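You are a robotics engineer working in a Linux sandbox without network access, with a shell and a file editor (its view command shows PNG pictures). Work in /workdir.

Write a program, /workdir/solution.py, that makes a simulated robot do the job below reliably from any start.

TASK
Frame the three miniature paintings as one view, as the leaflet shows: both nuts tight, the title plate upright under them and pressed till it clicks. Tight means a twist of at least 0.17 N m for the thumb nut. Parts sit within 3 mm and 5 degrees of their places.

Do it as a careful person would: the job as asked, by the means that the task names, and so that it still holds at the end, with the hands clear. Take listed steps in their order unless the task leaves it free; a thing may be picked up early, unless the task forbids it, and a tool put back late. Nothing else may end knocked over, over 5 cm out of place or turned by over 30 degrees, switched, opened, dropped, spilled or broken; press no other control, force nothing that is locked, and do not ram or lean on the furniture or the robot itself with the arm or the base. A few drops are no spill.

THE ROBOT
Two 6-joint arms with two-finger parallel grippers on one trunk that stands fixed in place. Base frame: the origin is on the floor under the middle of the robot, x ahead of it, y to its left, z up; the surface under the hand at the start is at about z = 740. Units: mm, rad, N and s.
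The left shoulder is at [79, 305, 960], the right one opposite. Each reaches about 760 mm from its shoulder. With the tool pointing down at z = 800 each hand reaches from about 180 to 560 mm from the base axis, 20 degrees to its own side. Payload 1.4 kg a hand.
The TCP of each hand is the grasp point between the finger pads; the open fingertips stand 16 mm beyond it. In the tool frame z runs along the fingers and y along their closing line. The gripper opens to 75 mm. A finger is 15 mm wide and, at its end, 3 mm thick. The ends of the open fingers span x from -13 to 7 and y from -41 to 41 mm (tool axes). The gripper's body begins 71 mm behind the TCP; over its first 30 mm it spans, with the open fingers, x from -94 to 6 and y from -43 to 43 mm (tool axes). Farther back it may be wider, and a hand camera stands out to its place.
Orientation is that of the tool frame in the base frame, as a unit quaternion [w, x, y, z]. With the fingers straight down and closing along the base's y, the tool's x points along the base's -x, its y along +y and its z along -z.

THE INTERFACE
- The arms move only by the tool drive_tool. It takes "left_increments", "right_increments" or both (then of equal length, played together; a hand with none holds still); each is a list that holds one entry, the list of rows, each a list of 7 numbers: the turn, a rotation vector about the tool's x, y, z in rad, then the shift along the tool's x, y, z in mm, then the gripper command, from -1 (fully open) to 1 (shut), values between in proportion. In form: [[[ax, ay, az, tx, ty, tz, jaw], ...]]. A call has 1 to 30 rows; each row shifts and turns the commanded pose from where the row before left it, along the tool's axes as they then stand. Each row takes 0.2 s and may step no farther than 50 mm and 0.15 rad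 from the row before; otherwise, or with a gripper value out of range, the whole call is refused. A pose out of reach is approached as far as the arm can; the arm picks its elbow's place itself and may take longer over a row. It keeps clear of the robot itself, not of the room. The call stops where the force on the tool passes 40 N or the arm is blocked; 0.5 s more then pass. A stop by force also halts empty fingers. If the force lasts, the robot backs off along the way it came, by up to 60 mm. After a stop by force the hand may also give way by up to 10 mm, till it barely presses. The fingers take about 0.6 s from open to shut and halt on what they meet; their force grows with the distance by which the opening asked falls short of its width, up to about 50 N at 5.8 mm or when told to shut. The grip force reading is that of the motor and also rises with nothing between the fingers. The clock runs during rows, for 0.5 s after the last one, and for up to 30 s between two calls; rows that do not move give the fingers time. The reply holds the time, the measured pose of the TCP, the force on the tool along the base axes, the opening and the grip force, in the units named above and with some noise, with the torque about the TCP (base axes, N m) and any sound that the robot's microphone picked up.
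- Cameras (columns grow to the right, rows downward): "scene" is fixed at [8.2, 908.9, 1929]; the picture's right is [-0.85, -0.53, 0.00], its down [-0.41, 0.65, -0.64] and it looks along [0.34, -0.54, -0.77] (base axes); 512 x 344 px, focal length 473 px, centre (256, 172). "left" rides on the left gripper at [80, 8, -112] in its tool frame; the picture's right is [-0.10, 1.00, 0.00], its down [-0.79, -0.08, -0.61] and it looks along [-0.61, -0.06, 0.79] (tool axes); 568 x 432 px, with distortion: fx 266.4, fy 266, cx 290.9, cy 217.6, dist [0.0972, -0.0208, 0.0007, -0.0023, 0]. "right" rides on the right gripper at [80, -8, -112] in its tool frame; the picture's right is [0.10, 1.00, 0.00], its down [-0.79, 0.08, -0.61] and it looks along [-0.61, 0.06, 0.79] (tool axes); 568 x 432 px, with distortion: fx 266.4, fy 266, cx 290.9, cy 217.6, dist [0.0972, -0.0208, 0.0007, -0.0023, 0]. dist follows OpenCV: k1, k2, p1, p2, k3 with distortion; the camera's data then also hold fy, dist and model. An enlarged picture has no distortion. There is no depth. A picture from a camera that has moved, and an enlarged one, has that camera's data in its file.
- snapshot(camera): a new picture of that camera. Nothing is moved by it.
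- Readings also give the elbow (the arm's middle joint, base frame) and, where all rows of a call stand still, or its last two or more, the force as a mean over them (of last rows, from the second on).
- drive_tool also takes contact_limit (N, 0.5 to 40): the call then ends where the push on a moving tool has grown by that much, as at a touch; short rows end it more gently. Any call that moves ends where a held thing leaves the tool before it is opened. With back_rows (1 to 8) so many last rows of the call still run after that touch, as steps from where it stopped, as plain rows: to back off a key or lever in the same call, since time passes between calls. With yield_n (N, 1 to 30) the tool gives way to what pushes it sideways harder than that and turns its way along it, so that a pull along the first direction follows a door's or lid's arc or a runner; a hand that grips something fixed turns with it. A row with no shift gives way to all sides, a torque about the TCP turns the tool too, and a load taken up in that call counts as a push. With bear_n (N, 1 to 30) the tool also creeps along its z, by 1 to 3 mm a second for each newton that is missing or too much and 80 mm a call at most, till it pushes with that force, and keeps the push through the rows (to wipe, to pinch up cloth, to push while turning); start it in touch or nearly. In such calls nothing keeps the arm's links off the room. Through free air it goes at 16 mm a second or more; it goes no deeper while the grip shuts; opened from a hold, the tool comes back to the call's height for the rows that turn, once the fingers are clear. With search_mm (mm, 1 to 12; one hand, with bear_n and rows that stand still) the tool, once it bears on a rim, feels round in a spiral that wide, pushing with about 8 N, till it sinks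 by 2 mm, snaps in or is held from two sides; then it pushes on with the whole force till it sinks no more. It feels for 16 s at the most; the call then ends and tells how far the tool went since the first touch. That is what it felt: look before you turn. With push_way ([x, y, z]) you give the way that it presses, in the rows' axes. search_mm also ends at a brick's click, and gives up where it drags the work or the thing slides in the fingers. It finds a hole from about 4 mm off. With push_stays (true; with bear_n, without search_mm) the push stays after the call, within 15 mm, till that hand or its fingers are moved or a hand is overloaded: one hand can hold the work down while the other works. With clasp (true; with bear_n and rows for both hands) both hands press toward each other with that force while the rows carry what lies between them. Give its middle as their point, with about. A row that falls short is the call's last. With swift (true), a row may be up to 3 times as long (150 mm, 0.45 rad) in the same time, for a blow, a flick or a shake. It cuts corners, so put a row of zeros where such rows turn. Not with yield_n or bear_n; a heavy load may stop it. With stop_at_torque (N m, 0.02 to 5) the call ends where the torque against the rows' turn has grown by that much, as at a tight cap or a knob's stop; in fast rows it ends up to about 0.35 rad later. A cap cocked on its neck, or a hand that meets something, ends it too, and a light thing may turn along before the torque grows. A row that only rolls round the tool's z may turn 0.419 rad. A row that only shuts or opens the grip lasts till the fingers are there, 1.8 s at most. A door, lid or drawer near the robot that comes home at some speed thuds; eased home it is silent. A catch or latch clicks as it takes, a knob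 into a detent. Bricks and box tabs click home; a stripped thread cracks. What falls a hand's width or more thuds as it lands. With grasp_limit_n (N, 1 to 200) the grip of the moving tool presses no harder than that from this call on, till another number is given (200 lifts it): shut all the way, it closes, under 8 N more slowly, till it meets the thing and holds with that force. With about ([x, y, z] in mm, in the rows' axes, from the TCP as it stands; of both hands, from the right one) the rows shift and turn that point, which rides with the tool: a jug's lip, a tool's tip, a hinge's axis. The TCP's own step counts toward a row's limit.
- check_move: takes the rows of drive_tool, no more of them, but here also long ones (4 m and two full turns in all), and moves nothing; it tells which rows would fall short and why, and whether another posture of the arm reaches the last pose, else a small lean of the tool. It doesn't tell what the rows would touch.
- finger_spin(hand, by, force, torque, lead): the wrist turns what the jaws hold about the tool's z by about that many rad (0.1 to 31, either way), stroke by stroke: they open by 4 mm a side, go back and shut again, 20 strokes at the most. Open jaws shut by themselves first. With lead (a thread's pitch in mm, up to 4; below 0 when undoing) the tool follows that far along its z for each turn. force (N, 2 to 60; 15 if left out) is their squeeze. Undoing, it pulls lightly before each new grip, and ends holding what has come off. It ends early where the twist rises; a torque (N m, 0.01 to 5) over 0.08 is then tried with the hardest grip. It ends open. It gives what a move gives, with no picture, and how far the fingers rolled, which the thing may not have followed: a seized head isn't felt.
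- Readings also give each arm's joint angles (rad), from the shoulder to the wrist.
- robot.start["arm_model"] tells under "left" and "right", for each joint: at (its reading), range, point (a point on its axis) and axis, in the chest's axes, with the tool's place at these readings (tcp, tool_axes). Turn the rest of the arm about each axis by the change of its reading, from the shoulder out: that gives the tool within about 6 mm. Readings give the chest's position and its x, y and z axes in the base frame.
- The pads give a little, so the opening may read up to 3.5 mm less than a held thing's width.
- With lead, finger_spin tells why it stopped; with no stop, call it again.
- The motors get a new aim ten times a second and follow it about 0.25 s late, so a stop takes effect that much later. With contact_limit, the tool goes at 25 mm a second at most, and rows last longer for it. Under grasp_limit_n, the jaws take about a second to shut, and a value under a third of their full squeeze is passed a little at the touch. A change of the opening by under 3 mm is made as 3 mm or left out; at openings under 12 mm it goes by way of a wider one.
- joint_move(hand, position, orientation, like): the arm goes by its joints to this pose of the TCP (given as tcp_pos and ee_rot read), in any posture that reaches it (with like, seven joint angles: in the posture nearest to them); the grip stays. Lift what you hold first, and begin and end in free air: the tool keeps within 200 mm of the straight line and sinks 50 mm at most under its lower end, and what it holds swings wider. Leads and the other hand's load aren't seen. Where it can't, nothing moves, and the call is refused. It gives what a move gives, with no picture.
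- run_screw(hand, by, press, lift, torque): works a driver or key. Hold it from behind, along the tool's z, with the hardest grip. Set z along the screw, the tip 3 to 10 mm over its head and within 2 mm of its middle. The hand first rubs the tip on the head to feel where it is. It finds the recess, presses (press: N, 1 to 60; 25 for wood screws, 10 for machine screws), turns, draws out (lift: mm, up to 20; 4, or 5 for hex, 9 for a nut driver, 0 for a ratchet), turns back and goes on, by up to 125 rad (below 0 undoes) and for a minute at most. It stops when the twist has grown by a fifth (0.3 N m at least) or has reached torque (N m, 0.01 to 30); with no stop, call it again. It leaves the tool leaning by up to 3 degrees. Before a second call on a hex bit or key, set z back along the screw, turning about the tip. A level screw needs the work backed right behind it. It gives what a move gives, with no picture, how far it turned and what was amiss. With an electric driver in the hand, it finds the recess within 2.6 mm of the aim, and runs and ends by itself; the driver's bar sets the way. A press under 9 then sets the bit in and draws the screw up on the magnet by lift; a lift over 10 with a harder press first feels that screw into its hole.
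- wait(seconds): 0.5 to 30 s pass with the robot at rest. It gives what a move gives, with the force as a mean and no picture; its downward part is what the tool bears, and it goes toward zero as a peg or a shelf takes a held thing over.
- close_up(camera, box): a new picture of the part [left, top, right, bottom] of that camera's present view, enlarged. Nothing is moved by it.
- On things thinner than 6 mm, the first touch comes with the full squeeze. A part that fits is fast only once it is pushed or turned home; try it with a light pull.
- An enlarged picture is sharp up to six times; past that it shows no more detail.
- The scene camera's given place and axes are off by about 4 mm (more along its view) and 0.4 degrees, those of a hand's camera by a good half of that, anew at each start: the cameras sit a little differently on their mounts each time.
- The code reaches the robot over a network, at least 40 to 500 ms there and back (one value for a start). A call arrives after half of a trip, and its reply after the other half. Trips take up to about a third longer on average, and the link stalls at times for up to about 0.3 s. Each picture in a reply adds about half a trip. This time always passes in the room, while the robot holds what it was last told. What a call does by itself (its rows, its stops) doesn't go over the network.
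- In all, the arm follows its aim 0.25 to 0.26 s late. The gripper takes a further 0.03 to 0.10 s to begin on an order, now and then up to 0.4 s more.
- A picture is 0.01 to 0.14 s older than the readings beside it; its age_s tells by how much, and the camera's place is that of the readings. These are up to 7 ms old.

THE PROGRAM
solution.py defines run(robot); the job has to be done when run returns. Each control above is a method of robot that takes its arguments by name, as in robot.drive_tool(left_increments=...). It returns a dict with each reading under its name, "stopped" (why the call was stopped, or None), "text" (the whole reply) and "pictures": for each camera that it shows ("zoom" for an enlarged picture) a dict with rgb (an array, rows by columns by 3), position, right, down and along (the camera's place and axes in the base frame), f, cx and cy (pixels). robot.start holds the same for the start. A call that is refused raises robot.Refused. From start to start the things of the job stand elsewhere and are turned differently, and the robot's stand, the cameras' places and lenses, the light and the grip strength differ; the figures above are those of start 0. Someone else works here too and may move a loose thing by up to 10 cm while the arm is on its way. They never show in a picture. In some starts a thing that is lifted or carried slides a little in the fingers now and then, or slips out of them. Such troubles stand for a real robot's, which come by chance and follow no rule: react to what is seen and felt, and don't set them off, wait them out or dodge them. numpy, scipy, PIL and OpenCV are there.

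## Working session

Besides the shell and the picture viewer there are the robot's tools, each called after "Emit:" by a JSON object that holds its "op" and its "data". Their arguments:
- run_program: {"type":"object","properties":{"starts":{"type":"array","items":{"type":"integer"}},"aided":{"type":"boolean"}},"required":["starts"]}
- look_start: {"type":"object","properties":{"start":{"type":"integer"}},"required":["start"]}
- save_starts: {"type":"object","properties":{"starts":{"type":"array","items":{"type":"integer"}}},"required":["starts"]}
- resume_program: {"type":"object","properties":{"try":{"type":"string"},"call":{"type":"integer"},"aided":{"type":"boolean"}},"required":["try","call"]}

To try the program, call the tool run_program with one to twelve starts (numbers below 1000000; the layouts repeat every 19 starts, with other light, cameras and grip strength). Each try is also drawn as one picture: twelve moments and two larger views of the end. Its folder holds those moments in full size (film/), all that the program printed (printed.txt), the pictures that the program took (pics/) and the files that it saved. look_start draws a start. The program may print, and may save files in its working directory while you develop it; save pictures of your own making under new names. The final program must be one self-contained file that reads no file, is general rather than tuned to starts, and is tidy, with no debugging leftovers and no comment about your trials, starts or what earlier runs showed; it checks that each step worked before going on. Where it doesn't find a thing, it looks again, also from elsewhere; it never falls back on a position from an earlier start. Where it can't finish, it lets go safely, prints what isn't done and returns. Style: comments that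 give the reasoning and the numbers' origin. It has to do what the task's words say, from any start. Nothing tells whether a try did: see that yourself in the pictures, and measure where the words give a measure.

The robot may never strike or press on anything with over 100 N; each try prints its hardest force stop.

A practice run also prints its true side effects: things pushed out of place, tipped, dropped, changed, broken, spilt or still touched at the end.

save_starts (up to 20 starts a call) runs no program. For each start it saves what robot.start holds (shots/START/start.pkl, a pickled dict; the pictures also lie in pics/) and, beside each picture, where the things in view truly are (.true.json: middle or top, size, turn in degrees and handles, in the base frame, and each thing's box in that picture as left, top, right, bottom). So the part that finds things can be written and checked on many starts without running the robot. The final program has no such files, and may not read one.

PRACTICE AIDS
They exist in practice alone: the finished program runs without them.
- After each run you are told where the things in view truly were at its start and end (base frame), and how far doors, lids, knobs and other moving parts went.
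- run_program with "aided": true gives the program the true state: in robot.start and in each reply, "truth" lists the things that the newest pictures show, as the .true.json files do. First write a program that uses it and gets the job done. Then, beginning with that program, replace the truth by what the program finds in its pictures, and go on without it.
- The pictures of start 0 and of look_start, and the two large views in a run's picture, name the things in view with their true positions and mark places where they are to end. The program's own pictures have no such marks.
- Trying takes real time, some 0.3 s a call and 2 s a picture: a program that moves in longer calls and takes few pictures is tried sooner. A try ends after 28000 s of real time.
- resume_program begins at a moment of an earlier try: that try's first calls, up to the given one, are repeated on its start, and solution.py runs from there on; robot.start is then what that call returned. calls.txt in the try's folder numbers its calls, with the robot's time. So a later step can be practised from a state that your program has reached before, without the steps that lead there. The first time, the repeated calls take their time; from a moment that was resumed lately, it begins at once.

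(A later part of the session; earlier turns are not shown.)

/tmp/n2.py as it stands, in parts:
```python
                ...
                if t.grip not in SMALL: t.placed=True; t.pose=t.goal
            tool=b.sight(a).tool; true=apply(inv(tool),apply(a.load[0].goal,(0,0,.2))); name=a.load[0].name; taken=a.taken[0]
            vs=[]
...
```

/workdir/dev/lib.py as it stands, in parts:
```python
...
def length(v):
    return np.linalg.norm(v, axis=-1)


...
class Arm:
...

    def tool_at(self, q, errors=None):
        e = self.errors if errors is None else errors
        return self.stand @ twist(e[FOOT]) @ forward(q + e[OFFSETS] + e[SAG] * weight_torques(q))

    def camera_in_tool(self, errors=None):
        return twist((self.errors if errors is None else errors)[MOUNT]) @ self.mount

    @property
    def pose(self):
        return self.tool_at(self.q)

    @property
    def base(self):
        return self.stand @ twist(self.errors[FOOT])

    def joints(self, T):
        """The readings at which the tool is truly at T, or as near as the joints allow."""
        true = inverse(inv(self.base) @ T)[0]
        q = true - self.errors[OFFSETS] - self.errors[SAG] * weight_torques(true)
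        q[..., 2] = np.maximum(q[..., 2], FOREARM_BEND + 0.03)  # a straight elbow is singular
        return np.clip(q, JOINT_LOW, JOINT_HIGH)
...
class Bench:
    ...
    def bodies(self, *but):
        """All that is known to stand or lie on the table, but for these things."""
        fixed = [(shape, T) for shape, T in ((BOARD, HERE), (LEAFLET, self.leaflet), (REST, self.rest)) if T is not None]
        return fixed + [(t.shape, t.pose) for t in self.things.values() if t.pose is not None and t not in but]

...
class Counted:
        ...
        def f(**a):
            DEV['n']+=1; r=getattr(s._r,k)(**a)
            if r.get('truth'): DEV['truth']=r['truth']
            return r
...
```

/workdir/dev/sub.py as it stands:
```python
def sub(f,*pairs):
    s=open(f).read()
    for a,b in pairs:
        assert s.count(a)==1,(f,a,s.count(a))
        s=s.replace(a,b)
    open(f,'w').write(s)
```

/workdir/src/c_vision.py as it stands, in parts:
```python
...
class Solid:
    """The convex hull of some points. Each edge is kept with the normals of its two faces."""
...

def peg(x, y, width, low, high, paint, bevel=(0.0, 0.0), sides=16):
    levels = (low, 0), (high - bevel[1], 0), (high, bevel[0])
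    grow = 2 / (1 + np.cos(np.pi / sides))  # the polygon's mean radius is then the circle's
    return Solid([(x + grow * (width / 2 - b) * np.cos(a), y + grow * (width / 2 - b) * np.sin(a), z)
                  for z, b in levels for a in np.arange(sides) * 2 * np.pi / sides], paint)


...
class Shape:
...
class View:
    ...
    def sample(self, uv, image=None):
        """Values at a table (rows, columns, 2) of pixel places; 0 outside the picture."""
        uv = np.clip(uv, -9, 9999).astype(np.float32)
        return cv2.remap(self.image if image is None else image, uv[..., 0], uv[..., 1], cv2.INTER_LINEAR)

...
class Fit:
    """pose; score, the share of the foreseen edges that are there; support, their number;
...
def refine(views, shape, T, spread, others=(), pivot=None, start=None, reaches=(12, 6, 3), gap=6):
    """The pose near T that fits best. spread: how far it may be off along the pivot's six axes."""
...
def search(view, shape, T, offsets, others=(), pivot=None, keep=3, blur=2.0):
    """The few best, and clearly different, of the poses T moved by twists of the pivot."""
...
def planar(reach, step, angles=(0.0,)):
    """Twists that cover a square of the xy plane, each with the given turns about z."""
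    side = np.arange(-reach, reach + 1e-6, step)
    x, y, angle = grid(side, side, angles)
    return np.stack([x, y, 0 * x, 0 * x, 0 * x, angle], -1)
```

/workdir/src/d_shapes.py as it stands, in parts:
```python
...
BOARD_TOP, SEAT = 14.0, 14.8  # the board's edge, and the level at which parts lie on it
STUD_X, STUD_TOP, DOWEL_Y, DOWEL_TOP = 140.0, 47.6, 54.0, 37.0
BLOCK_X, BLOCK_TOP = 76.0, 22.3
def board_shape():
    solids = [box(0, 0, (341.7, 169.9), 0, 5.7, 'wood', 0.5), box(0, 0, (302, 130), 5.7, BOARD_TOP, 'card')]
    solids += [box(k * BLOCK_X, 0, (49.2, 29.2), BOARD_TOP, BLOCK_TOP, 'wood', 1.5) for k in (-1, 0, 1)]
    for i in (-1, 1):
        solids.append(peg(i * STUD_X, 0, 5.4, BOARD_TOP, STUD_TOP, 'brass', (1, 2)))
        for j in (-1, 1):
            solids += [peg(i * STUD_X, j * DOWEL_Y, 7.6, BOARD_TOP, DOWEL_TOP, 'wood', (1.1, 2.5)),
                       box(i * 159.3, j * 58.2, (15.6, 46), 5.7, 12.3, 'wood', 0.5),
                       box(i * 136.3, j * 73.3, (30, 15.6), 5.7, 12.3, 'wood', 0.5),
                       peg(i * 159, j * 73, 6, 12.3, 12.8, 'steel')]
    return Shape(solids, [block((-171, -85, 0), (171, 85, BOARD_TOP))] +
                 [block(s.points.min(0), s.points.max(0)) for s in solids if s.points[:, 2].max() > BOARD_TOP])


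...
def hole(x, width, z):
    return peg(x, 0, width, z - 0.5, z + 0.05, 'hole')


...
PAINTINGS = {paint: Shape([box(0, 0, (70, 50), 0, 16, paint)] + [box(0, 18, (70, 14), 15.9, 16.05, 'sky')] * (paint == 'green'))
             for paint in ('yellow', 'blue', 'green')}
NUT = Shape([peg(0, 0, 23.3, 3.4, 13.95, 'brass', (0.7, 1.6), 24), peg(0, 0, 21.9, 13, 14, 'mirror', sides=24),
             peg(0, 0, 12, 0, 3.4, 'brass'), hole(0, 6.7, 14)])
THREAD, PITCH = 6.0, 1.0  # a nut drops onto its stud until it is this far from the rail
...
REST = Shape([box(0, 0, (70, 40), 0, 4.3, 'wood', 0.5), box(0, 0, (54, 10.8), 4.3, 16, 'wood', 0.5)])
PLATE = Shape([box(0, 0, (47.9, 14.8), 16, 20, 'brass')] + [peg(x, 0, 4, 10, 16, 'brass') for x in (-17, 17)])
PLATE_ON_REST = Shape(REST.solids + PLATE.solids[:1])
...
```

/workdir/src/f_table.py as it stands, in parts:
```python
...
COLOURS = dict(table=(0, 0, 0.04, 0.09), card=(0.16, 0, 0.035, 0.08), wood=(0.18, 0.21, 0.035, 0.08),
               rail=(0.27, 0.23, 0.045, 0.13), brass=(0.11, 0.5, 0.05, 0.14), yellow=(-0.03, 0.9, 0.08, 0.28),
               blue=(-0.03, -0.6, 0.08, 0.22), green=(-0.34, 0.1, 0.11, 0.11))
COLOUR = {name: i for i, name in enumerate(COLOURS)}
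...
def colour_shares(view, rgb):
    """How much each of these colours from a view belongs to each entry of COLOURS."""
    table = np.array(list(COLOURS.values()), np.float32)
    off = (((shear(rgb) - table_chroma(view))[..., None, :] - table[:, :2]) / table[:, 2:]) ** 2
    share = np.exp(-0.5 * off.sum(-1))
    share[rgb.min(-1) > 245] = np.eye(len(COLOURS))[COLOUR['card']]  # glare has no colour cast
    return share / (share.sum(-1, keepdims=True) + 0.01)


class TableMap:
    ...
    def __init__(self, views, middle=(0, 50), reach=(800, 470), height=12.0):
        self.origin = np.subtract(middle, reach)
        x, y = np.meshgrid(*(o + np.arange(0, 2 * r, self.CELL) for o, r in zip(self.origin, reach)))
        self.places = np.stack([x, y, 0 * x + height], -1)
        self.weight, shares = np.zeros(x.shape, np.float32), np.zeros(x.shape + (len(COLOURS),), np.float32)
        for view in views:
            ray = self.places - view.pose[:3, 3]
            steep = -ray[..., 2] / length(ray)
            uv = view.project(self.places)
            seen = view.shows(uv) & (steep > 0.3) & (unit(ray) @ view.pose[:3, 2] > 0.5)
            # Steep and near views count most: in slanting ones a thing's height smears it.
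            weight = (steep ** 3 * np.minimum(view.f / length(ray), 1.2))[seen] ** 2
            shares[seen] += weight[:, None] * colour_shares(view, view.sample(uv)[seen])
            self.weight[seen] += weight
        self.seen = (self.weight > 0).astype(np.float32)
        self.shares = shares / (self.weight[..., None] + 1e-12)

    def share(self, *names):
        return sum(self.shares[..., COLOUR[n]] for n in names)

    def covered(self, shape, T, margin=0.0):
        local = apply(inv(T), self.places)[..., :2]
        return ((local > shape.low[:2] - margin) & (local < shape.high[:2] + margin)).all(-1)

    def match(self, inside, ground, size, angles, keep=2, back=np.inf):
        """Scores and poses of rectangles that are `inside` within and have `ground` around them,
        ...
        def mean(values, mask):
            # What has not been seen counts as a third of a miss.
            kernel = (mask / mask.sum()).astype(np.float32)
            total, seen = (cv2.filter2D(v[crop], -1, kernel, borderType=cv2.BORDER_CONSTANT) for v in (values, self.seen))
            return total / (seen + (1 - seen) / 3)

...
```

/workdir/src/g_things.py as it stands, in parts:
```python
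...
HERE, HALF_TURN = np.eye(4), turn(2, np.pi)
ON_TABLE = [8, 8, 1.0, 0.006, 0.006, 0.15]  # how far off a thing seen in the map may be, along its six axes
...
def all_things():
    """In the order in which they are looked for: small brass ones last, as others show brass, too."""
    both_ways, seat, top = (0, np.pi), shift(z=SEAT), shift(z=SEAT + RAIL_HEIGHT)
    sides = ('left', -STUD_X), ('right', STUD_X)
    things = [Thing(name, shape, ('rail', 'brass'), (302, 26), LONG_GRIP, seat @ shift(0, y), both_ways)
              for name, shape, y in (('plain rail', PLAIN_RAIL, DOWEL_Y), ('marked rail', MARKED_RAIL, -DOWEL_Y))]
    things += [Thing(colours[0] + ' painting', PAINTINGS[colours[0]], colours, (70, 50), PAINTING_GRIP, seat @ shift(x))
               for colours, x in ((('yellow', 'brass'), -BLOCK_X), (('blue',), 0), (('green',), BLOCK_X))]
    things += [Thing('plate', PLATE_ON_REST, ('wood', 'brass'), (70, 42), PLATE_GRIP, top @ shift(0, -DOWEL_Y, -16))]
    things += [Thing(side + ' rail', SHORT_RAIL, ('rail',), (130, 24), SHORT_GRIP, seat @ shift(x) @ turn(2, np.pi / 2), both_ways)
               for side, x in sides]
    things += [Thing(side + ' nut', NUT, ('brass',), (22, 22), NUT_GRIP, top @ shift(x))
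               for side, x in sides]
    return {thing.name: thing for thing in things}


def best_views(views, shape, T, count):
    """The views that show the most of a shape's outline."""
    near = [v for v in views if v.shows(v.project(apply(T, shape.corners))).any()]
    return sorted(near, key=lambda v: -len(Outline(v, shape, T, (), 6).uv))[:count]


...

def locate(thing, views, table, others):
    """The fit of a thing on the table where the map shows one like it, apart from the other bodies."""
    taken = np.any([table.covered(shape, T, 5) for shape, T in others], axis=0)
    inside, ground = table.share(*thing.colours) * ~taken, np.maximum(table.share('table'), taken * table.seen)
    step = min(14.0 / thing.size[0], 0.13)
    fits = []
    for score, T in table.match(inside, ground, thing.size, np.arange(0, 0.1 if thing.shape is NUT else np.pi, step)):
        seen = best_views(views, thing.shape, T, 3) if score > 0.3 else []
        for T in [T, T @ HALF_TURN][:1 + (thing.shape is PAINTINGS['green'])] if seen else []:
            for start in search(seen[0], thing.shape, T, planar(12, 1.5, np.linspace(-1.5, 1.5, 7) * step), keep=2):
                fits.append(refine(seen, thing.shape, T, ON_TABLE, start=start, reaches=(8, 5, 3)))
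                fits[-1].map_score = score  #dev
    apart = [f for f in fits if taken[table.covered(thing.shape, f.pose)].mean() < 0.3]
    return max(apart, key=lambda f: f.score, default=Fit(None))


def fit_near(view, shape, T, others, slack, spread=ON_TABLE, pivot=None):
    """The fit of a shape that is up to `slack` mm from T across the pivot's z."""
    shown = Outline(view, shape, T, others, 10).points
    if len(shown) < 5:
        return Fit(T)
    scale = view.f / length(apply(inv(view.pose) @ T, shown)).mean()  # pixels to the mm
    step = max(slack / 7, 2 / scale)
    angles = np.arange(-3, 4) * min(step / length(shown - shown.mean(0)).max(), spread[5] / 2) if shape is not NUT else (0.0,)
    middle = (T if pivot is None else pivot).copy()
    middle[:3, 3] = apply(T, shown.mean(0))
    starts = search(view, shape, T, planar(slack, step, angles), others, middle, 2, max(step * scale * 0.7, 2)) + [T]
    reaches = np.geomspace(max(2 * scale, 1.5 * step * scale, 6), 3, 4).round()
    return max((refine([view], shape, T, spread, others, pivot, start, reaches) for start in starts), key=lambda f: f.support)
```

```bash
cd /workdir; sed -i 's/(0,0,.2))); name/(0,0,6.2))); name/' /tmp/n2.py; export OMP_NUM_THREADS=1 OPENBLAS_NUM_THREADS=1; time ./py /tmp/n2.py
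```

```text
lean  [-45. -45. -35. -30. -30. -25. -25. -15.   0.   0.   0.   5.   5.  10.]
taken [-2.2 -4.  -5.  -2.1 -0.7 -2.2 -2.   2.8  0.1  0.2 -0.7  0.1  0.4 -0.5]
old 
      [-3.1 -3.1 -4.1 -0.7  2.5  2.   2.3  4.8  2.6  3.   1.9  2.6  2.   1.4] mean 1.0 sd 2.6 lat 0.6 sc 0.69
[23, 21.75, 1.8, 4, 0.4, 21.7, 14, 6.7, 14] 
      [ 0.9  0.6  0.7  0.5 -1.6 -0.9 -0.6  0.3 -0.9 -1.  -1.7 -0.4 -0.7 -0.8] mean -0.4 sd 0.8 lat 0.8 sc 0.75
[23.4, 21.9, 1.2, 4, 0.9, 21.9, 14, 6.7, 14] 
      [ 0.9  0.8  0.7  0.4 -1.6 -0.9 -0.5 -0.6 -0.6 -1.3 -1.6  0.  -0.4  0. ] mean -0.3 sd 0.8 lat 0.8 sc 0.72
[23.4, 21.7, 1.2, 4, 0.9, 21.7, 14, 6.6, 13.9] 
      [ 0.  -0.3 -0.1 -0.6 -2.4 -1.6 -1.1 -1.6 -1.3 -1.8 -2.2 -0.6 -1.  -1.1] mean -1.1 sd 0.7 lat 0.8 sc 0.71
[23.4, 21.6, 1.2, 3.9, 0.9, 21.6, 13.8, 6.6, 13.8] 
      [-1.1 -1.2 -1.3 -1.8 -3.6 -2.8 -2.4 -1.6 -1.5 -2.  -2.6 -0.8 -1.3 -4.2] mean -2.0 sd 1.0 lat 0.7 sc 0.71
real	0m23.824s
user	0m23.561s
sys	0m0.667s
```

```bash
cd /workdir; cat > /tmp/ed.py <<'E'
from sub import sub
sub('src/c_vision.py',
("""def peg(x, y, width, low, high, paint, bevel=(0.0, 0.0), sides=16):
    levels = (low, 0), (high - bevel[1], 0), (high, bevel[0])
    grow = 2 / (1 + np.cos(np.pi / sides))  # the polygon's mean radius is then the circle's
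    return Solid([(x + grow * (width / 2 - b) * np.cos(a), y + grow * (width / 2 - b) * np.sin(a), z)
                  for z, b in levels for a in np.arange(sides) * 2 * np.pi / sides], paint)
""","""def peg(x, y, widths, levels, paint, sides=16):
    \"\"\"A round solid that has these widths, or this one, at these heights.\"\"\"
    radii = np.broadcast_to(widths, len(levels)) / (1 + np.cos(np.pi / sides))  # the polygon's mean radius is the circle's
    return Solid([(x + r * np.cos(a), y + r * np.sin(a), z)
                  for r, z in zip(radii, levels) for a in np.arange(sides) * 2 * np.pi / sides], paint)
"""))
sub('src/d_shapes.py',
("peg(i * STUD_X, 0, 5.4, BOARD_TOP, STUD_TOP, 'brass', (1, 2))","peg(i * STUD_X, 0, (5.4, 5.4, 3.4), (BOARD_TOP, STUD_TOP - 2, STUD_TOP), 'brass')"),
("peg(i * STUD_X, j * DOWEL_Y, 7.6, BOARD_TOP, DOWEL_TOP, 'wood', (1.1, 2.5))","peg(i * STUD_X, j * DOWEL_Y, (7.6, 7.6, 5.4), (BOARD_TOP, DOWEL_TOP - 2.5, DOWEL_TOP), 'wood')"),
("peg(i * 159, j * 73, 6, 12.3, 12.8, 'steel')","peg(i * 159, j * 73, 6, (12.3, 12.8), 'steel')"),
("peg(x, 0, width, z - 0.5, z + 0.05, 'hole')","peg(x, 0, width, (z - 0.5, z + 0.05), 'hole')"),
("""NUT = Shape([peg(0, 0, 23.3, 3.4, 13.95, 'brass', (0.7, 1.6), 24), peg(0, 0, 21.9, 13, 14, 'mirror', sides=24),
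             peg(0, 0, 12, 0, 3.4, 'brass'), hole(0, 6.7, 14)])""",
"""NUT = Shape([peg(0, 0, (21.7, 23, 23, 21.8), (4, 4.4, 12.2, 13.95), 'brass', 24), peg(0, 0, 21.8, (13, 14), 'mirror', 24),
             peg(0, 0, 14, (0, 4), 'brass', 24), hole(0, 6.7, 14)])"""),
("peg(x, 0, 4, 10, 16, 'brass')","peg(x, 0, 4, (10, 16), 'brass')"))
sub('src/f_table.py',
("    share[rgb.min(-1) > 245] = np.eye(len(COLOURS))[COLOUR['card']]  # glare has no colour cast\n",
 "    share[(rgb > view.white).all(-1)] = np.eye(len(COLOURS))[COLOUR['card']]  # glare has no colour cast\n"),
("""            weight = (steep ** 3 * np.minimum(view.f / length(ray), 1.2))[seen] ** 2
            shares[seen] += weight[:, None] * colour_shares(view, view.sample(uv)[seen])
""","""            weight, rgb = (steep ** 3 * np.minimum(view.f / length(ray), 1.2))[seen] ** 2, view.sample(uv)[seen]
            weight *= np.where((rgb > view.white).sum(-1) > 1, 0.15, 1)  # glare may be less from elsewhere
            shares[seen] += weight[:, None] * colour_shares(view, rgb)
"""),
("""    def covered(""","""    @property
    def bare(self):
        \"\"\"The share of the bare table, which in glare looks like card.\"\"\"
        return self.share('table') + 0.5 * self.share('card')

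    def covered("""))
sub('src/g_things.py',
("(('yellow', 'brass'), -BLOCK_X)","(('yellow', 'brass', 'wood', 'card'), -BLOCK_X)"),
("PLATE_ON_REST, ('wood', 'brass')","PLATE_ON_REST, ('wood', 'brass', 'card')"))
s=open('src/g_things.py').read()
i,j=s.index('def locate('),s.index('def fit_near(')
s=s[:i]+'''def locate(thing, views, table, others):
    """The fit of a thing on the table where the map shows one like it, apart from the other bodies."""
    taken = np.any([table.covered(shape, T, 5) for shape, T in others], axis=0)
    inside, ground = table.share(*thing.colours) * ~taken, np.maximum(table.bare, taken * table.seen)
    step = min(14.0 / thing.size[0], 0.13)
    offsets = planar(12, 1.5, np.linspace(-1.5, 1.5, 7) * step if thing.shape is not NUT else (0.0,))
    best = Fit(None)
    for score, T in table.match(inside, ground, thing.size, np.arange(0, 0.1 if thing.shape is NUT else np.pi, step), 3):
        seen = best_views(views, thing.shape, T, 3) if score > max(0.3, best.score) else []
        for T in [T, T @ HALF_TURN][:1 + (thing.shape is PAINTINGS['green'])] if seen else []:
            # Far from the board the views disagree by up to 10 mm, so each is fitted on its own.
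            fits = [max((refine([view], thing.shape, T, ON_TABLE, start=start, reaches=(8, 5, 3))
                         for start in search(view, thing.shape, T, offsets, keep=2)), key=lambda f: f.support, default=Fit(T))
                    for view in seen]
            fit = max(fits, key=lambda f: f.support * f.score)
            fit.score = np.sqrt(score * np.mean(sorted(f.score for f in fits)[-2:]))
            fit.parts = score, [f.score for f in fits]  #dev
            if fit.score > best.score and taken[table.covered(thing.shape, fit.pose)].mean() < 0.3:
                best = fit
    return best


'''+s[j:]
open('src/g_things.py','w').write(s)
E
./py /tmp/ed.py; ./build.py lib; export OMP_NUM_THREADS=1 OPENBLAS_NUM_THREADS=1; time ./py dev/bs.py '031_*'
```

```text
03138 13s n18 sight 3(2.0) 6(2.0) pr.61/1 mr.58/2 yp.52/XX bp.76/2 gp.55/5 pp.67/2 lr.68/7 rr.53/1 ln.54/1 rn.54/2
03139 13s n18 sight 5(1.7) 8(1.6) pr.72/1 mr.62/0 yp.68/3 bp.75/2 gp.80/1 pp.63/1 lr.61/5 rr.47/3 ln.60/XX rn.59/1
03140 14s n18 sight 6(1.5) 8(1.3) pr.68/1 mr.54/2 yp.85/3 bp.81/1 gp.74/1 pp.73/1 lr.70/1 rr.54/3 ln.65/2 rn.63/2
03141 13s n18 sight 6(1.5) 8(1.8) pr.77/1 mr.54/3 yp.86/1 bp.75/2 gp.84/2 pp.71/2 lr.58/2 rr.57/2 ln.73/2 rn.69/1
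03143 14s n18 sight 6(0.9) 8(2.0) pr.65/2 mr.63/2 yp.94/3 bp.81/1 gp.80/1 pp.77/1 lr.70/1 rr.65/1 ln.65/2 rn.60/3
03145 14s n18 sight 5(2.2) 8(2.0) pr.69/3 mr.60/2 yp.57/1 bp.63/0 gp.74/0 pp.59/1 lr.71/3 rr.67/1 ln.61/2 rn.60/2
03146 13s n18 sight 7(1.4) 8(1.6) pr.77/1 mr.71/1 yp.91/1 bp.68/1 gp.79/1 pp.67/1 lr.78/1 rr.67/1 ln.62/2 rn.61/1
03147 14s n18 sight 6(1.5) 8(1.4) pr.73/0 mr.56/1 yp.86/2 bp.76/2 gp.75/2 pp.72/0 lr.68/1 rr.66/1 ln.66/XX rn.63/2
03148 14s n18 sight 7(1.4) 8(2.5) pr.72/1 mr.64/2 yp.69/1 bp.71/2 gp.77/0 pp.70/1 lr.67/1 rr.65/2 ln.66/2 rn.63/3
03149 14s n18 sight 6(2.1) 8(1.9) pr.72/0 mr.56/3 yp.81/2 bp.74/4 gp.79/2 pp.69/2 lr.66/1 rr.55/1 ln.70/2 rn.60/1
03150 25s n30 sight 5(1.3) 8(2.2) pr.51/2 mr.49/4 yp.79/4 bp.40/XX gp.76/1 pp.69/2 lr.81/1 rr.71/1 ln.63/5 rn.61/1
03156 15s n18 sight 6(1.4) 8(1.6) pr.84/1 mr.67/1 yp.87/3 bp.71/1 gp.78/0 pp.73/1 lr.75/1 rr.68/0 ln.70/1 rn.63/2
real	1m34.718s
user	2m53.976s
sys	0m3.050s
```

```bash
cd /workdir; ls; wc -l src/*.py dev/*.py exp/*.py; nproc; free -g
```

```text
bak
build.py
dev
exp
mem.log
mont.py
pics
py
runs
shots
solution.py
src
start0
v
    95 src/a_math.py
    68 src/b_kin.py
   305 src/c_vision.py
    77 src/d_shapes.py
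   252 src/e_arm.py
    94 src/f_table.py
   162 src/g_things.py
   297 src/h_plan.py
   214 src/i_bench.py
   532 src/j_job.py
    12 src/k_run.py
    97 dev/base.py
    43 dev/bc.py
    14 dev/bd.py
    17 dev/bm.py
    42 dev/bs.py
     7 dev/c1.py
    35 dev/c3.py
    29 dev/data.py
    23 dev/geom.py
    26 dev/geom2.py
   110 dev/hooks.py
  2240 dev/lib.py
  2219 dev/lib_old.py
    19 dev/lint.py
    28 dev/p1.py
    35 dev/p2.py
     5 dev/q1.py
    12 dev/st.py
     6 dev/sub.py
    18 dev/util.py
    11 dev/v1.py
   188 dev/vis.py
    19 dev/vw.py
    14 exp/all.py
    23 exp/dither.py
    29 exp/drag.py
    31 exp/feel.py
    27 exp/feel2.py
    11 exp/frame.py
    31 exp/nut.py
    33 exp/nut2.py
    34 exp/nut3.py
    20 exp/nut4.py
    20 exp/plate.py
    18 exp/probe.py
    21 exp/survey.py
  7663 total
2
               total        used        free      shared  buff/cache   available
Mem:               3           0           3           0           0           3
Swap:              0           0           0
```

```bash
cd /workdir; cat src/a_math.py src/b_kin.py src/d_shapes.py
```

```text
import itertools
import re
from collections import namedtuple

import cv2
import numpy as np
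from scipy.spatial import ConvexHull
from scipy.spatial.transform import Rotation

# Units are mm, rad, N and s. Poses are 4x4 matrices; most helpers take stacks of them too.

DEG = np.pi / 180
GOLDEN_ANGLE = 137.5 * DEG  # its multiples never bunch up
UP = np.array([0.0, 0.0, 1.0])
DOWN = np.diag([-1.0, 1.0, -1.0, 1.0])  # the tool pointing down and closing along y


def shift(x=0.0, y=0.0, z=0.0):
    x, y, z = np.broadcast_arrays(x, y, z)
    T = np.tile(np.eye(4), x.shape + (1, 1))
    T[..., 0, 3], T[..., 1, 3], T[..., 2, 3] = x, y, z
    return T


def turn(axis, angle):
    """Rotation about axis 0 (x), 1 (y) or 2 (z)."""
    angle = np.asarray(angle, float)
    T = np.tile(np.eye(4), angle.shape + (1, 1))
    i, j = (axis + 1) % 3, (axis + 2) % 3
    T[..., i, i] = T[..., j, j] = np.cos(angle)
    T[..., j, i] = np.sin(angle)
    T[..., i, j] = -np.sin(angle)
    return T


def inv(T):
    out = np.array(T, float)
    out[..., :3, :3] = np.swapaxes(T[..., :3, :3], -1, -2)
    out[..., :3, 3] = -np.einsum('...ji,...j->...i', T[..., :3, :3], T[..., :3, 3])
    return out


def apply(T, points):
    """Points (n, 3) moved by a pose, or by each of a stack of poses; or one point (3,)."""
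    points = np.asarray(points, float)
    if points.ndim == 1:
        return T[..., :3, :3] @ points + T[..., :3, 3]
    return points @ np.swapaxes(T[..., :3, :3], -1, -2) + T[..., None, :3, 3]


def twist(d):
    """The pose of six numbers: a shift and a rotation vector."""
    d = np.asarray(d, float)
    T = shift(d[..., 0], d[..., 1], d[..., 2])
    T[..., :3, :3] = Rotation.from_rotvec(d[..., 3:]).as_matrix()
    return T


def untwist(T):
    return np.concatenate([T[..., :3, 3], Rotation.from_matrix(T[..., :3, :3]).as_rotvec()], -1)


def length(v):
    return np.linalg.norm(v, axis=-1)


def unit(v):
    return v / (length(v)[..., None] + 1e-12)


def wrap(angle):
    return (angle + np.pi) % (2 * np.pi) - np.pi


def heading(T):
    return np.arctan2(T[..., 1, 0], T[..., 0, 0])


def tilt(T):
    return np.arccos(np.clip(T[..., 2, 2], -1, 1))


def levelled(T):
    """A pose that is nearly flat on the table, laid quite flat on it."""
    return shift(T[0, 3], T[1, 3]) @ turn(2, heading(T)) if abs(T[2, 3]) < 4 and tilt(T) < 0.06 else T


def slid(T, eye, point, rise):
    """T moved along the line of sight from an eye through a point, till it is higher by so much."""
    return shift(*(point - eye) * rise / (point - eye)[2]) @ T


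def grid(*axes):
    """All combinations of the axes' values, as one flat array for each axis."""
    return [a.ravel() for a in np.meshgrid(*axes, indexing='ij')]
# ---------------------------------------------------------------------------------------------
# The arm's geometry. Link lengths and joint ranges are those of robot.start['arm_model'].
# Joints: base turn, shoulder, elbow, wrist pitch, wrist swing, roll.

UPPER_ARM = 264.0
FOREARM, FOREARM_BEND = np.hypot(245.0, 60.0), np.arctan2(60.0, 245.0)
STRETCH = UPPER_ARM + FOREARM
JOINT_AXES = (2, 1, 1, 1, 0, 2)
JOINT_LOW = np.array([-2.5, -1.53, 0.04, -1.53, -1.53, -2.055])
JOINT_HIGH = np.array([2.5, 2.05, 3.05, 1.53, 1.53, 2.055])
LINKS = [np.eye(4), shift(20), shift(z=UPPER_ARM) @ turn(1, -np.pi / 2),
         shift(245, 0, 60) @ turn(1, -np.pi / 2), shift(z=-74), np.eye(4)]
FLANGE = shift(-44, 0, -166.3) @ DOWN
STIFFNESS = np.array([80, 80, 80, 10, 10, 10])  # N m to the rad, from how far the joints trail under load
# Rough link masses (joint, centre, kg) of such an arm; they only give the sag its pattern.
MASSES = [(1, (0, 0, 132), 1.47), (2, (122, 0, 55), 0.98), (3, (0, 0, -55), 0.47),
          (4, (0, 0, -30), 0.4), (5, (-10, 0, -80), 0.8)]


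def joint_frames(q):
    frames, T = [], np.eye(4)
    for j in range(6):
        T = T @ LINKS[j] @ turn(JOINT_AXES[j], q[..., j])
        frames.append(T)
    return frames


def forward(q):
    """The tool's pose from the foot of the arm."""
    return joint_frames(q)[-1] @ FLANGE


def inverse(T):
    """Joint angles for tool poses from the foot of the arm, and the stretch left (mm)."""
    R = T[..., :3, :3]
    wrist = T[..., :3, 3] - 44 * R[..., 0] - 166.3 * R[..., 2]
    base = np.arctan2(wrist[..., 1], wrist[..., 0])
    local = turn(2, -base) @ T
    swing = np.arcsin(np.clip(local[..., 1, 2], -1, 1))
    pitch = np.arctan2(local[..., 0, 2], -local[..., 2, 2])
    roll = heading(turn(0, -swing) @ turn(1, pitch) @ local @ DOWN)
    out = length(wrist[..., :2]) - 20 - 74 * np.sin(pitch)
    up = wrist[..., 2] + 74 * np.cos(pitch)
    far = np.hypot(out, up)
    d = np.clip(far, 20, STRETCH - 1e-6)
    rise = np.arccos((UPPER_ARM ** 2 + d * d - FOREARM ** 2) / (2 * UPPER_ARM * d))
    bend = np.arccos((UPPER_ARM ** 2 + FOREARM ** 2 - d * d) / (2 * UPPER_ARM * FOREARM))
    shoulder = np.pi / 2 - np.arctan2(up, out) - rise
    elbow = np.pi - bend + FOREARM_BEND
    q = np.stack([base, shoulder, elbow, np.pi - pitch - shoulder - elbow, swing, roll], -1)
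    return q, STRETCH - far


def force_torques(q, point, force):
    """The joint torques (N m) with which a point of the tool exerts a force."""
    place = apply(forward(q), point)
    return np.array([np.cross(T[:3, axis], place - T[:3, 3]) @ force for T, axis in zip(joint_frames(q), JOINT_AXES)]) / 1000


def weight_torques(q):
    """The torque (N m) that the arm's own weight puts on each joint."""
    frames, torques = joint_frames(q), np.zeros(q.shape)
    for link, centre, mass in MASSES:
        place = apply(frames[link], centre)
        for j in range(1, link + 1):
            lever, axis = place - frames[j][..., :3, 3], frames[j][..., :3, JOINT_AXES[j]]
            torques[..., j] += 9.81e-3 * mass * (lever[..., 0] * axis[..., 1] - lever[..., 1] * axis[..., 0])
    return torques
# ---------------------------------------------------------------------------------------------
# The things, as measured in close pictures. Each has its origin in the middle of its underside.

# The board's x runs from the left painting to the right one, its y from the title to the sky.
BOARD_TOP, SEAT = 14.0, 14.8  # the board's edge, and the level at which parts lie on it
STUD_X, STUD_TOP, DOWEL_Y, DOWEL_TOP = 140.0, 47.6, 54.0, 37.0
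BLOCK_X, BLOCK_TOP = 76.0, 22.3


def board_shape():
    solids = [box(0, 0, (341.7, 169.9), 0, 5.7, 'wood', 0.5), box(0, 0, (302, 130), 5.7, BOARD_TOP, 'card')]
    solids += [box(k * BLOCK_X, 0, (49.2, 29.2), BOARD_TOP, BLOCK_TOP, 'wood', 1.5) for k in (-1, 0, 1)]
    for i in (-1, 1):
        solids.append(peg(i * STUD_X, 0, (5.4, 5.4, 3.4), (BOARD_TOP, STUD_TOP - 2, STUD_TOP), 'brass'))
        for j in (-1, 1):
            solids += [peg(i * STUD_X, j * DOWEL_Y, (7.6, 7.6, 5.4), (BOARD_TOP, DOWEL_TOP - 2.5, DOWEL_TOP), 'wood'),
                       box(i * 159.3, j * 58.2, (15.6, 46), 5.7, 12.3, 'wood', 0.5),
                       box(i * 136.3, j * 73.3, (30, 15.6), 5.7, 12.3, 'wood', 0.5),
                       peg(i * 159, j * 73, 6, (12.3, 12.8), 'steel')]
    return Shape(solids, [block((-171, -85, 0), (171, 85, BOARD_TOP))] +
                 [block(s.points.min(0), s.points.max(0)) for s in solids if s.points[:, 2].max() > BOARD_TOP])


BOARD = board_shape()

RAIL_WIDTH, RAIL_HEIGHT, LAP = 22.0, 20.0, 10.0


def hole(x, width, z):
    return peg(x, 0, width, (z - 0.5, z + 0.05), 'hole')


def long_rail(marked):
    solids = [box(0, 0, (302, RAIL_WIDTH), 0, LAP, 'rail'), box(0, 0, (258, RAIL_WIDTH), LAP, RAIL_HEIGHT, 'rail')]
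    solids += [hole(i * STUD_X, 9, LAP) for i in (-1, 1)]
    if marked:
        solids += [box(0, 0, (24, 15), 19.5, RAIL_HEIGHT + 0.1, 'white')] + [hole(x, 5, RAIL_HEIGHT) for x in (-17, 17)]
    return Shape(solids)


PLAIN_RAIL, MARKED_RAIL = long_rail(False), long_rail(True)
SHORT_RAIL = Shape([box(0, 0, (130, RAIL_WIDTH), LAP, RAIL_HEIGHT, 'rail'), box(0, 0, (86, RAIL_WIDTH), 0, LAP, 'rail'),
                    hole(0, 6.8, RAIL_HEIGHT)] + [hole(j * DOWEL_Y, 9, RAIL_HEIGHT) for j in (-1, 1)])
# The green painting's sky has the table's hue, so only brightness marks its edges.
PAINTINGS = {paint: Shape([box(0, 0, (70, 50), 0, 16, paint)] + [box(0, 18, (70, 14), 15.9, 16.05, 'sky')] * (paint == 'green'))
             for paint in ('yellow', 'blue', 'green')}
NUT = Shape([peg(0, 0, (21.7, 23, 23, 21.8), (4, 4.4, 12.2, 13.95), 'brass', 24), peg(0, 0, 21.8, (13, 14), 'mirror', 24),
             peg(0, 0, 14, (0, 4), 'brass', 24), hole(0, 6.7, 14)])
THREAD, PITCH = 6.0, 1.0  # a nut drops onto its stud until it is this far from the rail
# The plate shares its rest's frame, so that its pins end 10 mm over its origin.
REST = Shape([box(0, 0, (70, 40), 0, 4.3, 'wood', 0.5), box(0, 0, (54, 10.8), 4.3, 16, 'wood', 0.5)])
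PLATE = Shape([box(0, 0, (47.9, 14.8), 16, 20, 'brass')] + [peg(x, 0, 4, (10, 16), 'brass') for x in (-17, 17)])
PLATE_ON_REST = Shape(REST.solids + PLATE.solids[:1])
# The thick strokes of the plate's lettering, THE BAY: x and y of both ends.
TITLE = [(-15.2, -2.5, -15.2, 2.5), (-17, 2.5, -13.4, 2.5), (-11, -2.5, -11, 2.5), (-7.2, -2.5, -7.2, 2.5),
         (-4.5, -2.5, -4.5, 2.5), (2.8, -2.5, 2.8, 2.5), (5.6, 2, 6, -2), (10, 2.2, 12, -2.5),
         (13.3, 2.5, 15, -0.3), (15, -0.3, 15, -2.5)]
# The leaflet stands like a tent; its origin is in the middle of its front foot.
LEAFLET = Shape([Solid([(i * 211.5, y, z) for i in (-1, 1) for y, z in ((0, 0), (0, 2), (149, 262), (200, 0))], 'card')],
                [(turn(0, -30 * DEG) @ shift(0, 85, 151), np.array([215, 88, 154]))])
# The shelf that carries the arms, in the base frame, with the room around it that the robot keeps free.
SHELF = Shape([box(-22, 0, (420, 900), 822, 925, 'steel')] + [box(59, y, (130, 130), 905, 1010, 'steel') for y in (-305, 305)])

# A finger's sections from its tip back, in the tool's frame: z, x from, x to, y from, y to
# (y from the pad's face outward).
FINGER = [(16, -4.7, 7.2, 0, 2.85), (-6, -29.9, 7, 1.75, 6.9), (-45, -66.1, 7, 4.6, 33.2), (-64, -92, 7, 4.6, 33.2)]


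def finger_hulls(opening):
    """Three hulls for each finger, the two tips first."""
    return [np.array([(x, side * (opening / 2 + y), z) for z, back, front, inner, outer in FINGER[k:k + 2]
                      for x in (back, front) for y in (inner, outer)])
            for k in range(len(FINGER) - 1) for side in (-1, 1)]


PAD = shift(1, 0, 10)  # the middle of the pads' ends, which do the gripping
GRIPPER_BODY = np.array(list(itertools.product((-94, 7), (-66, 66), (-59, -112))), float)
```

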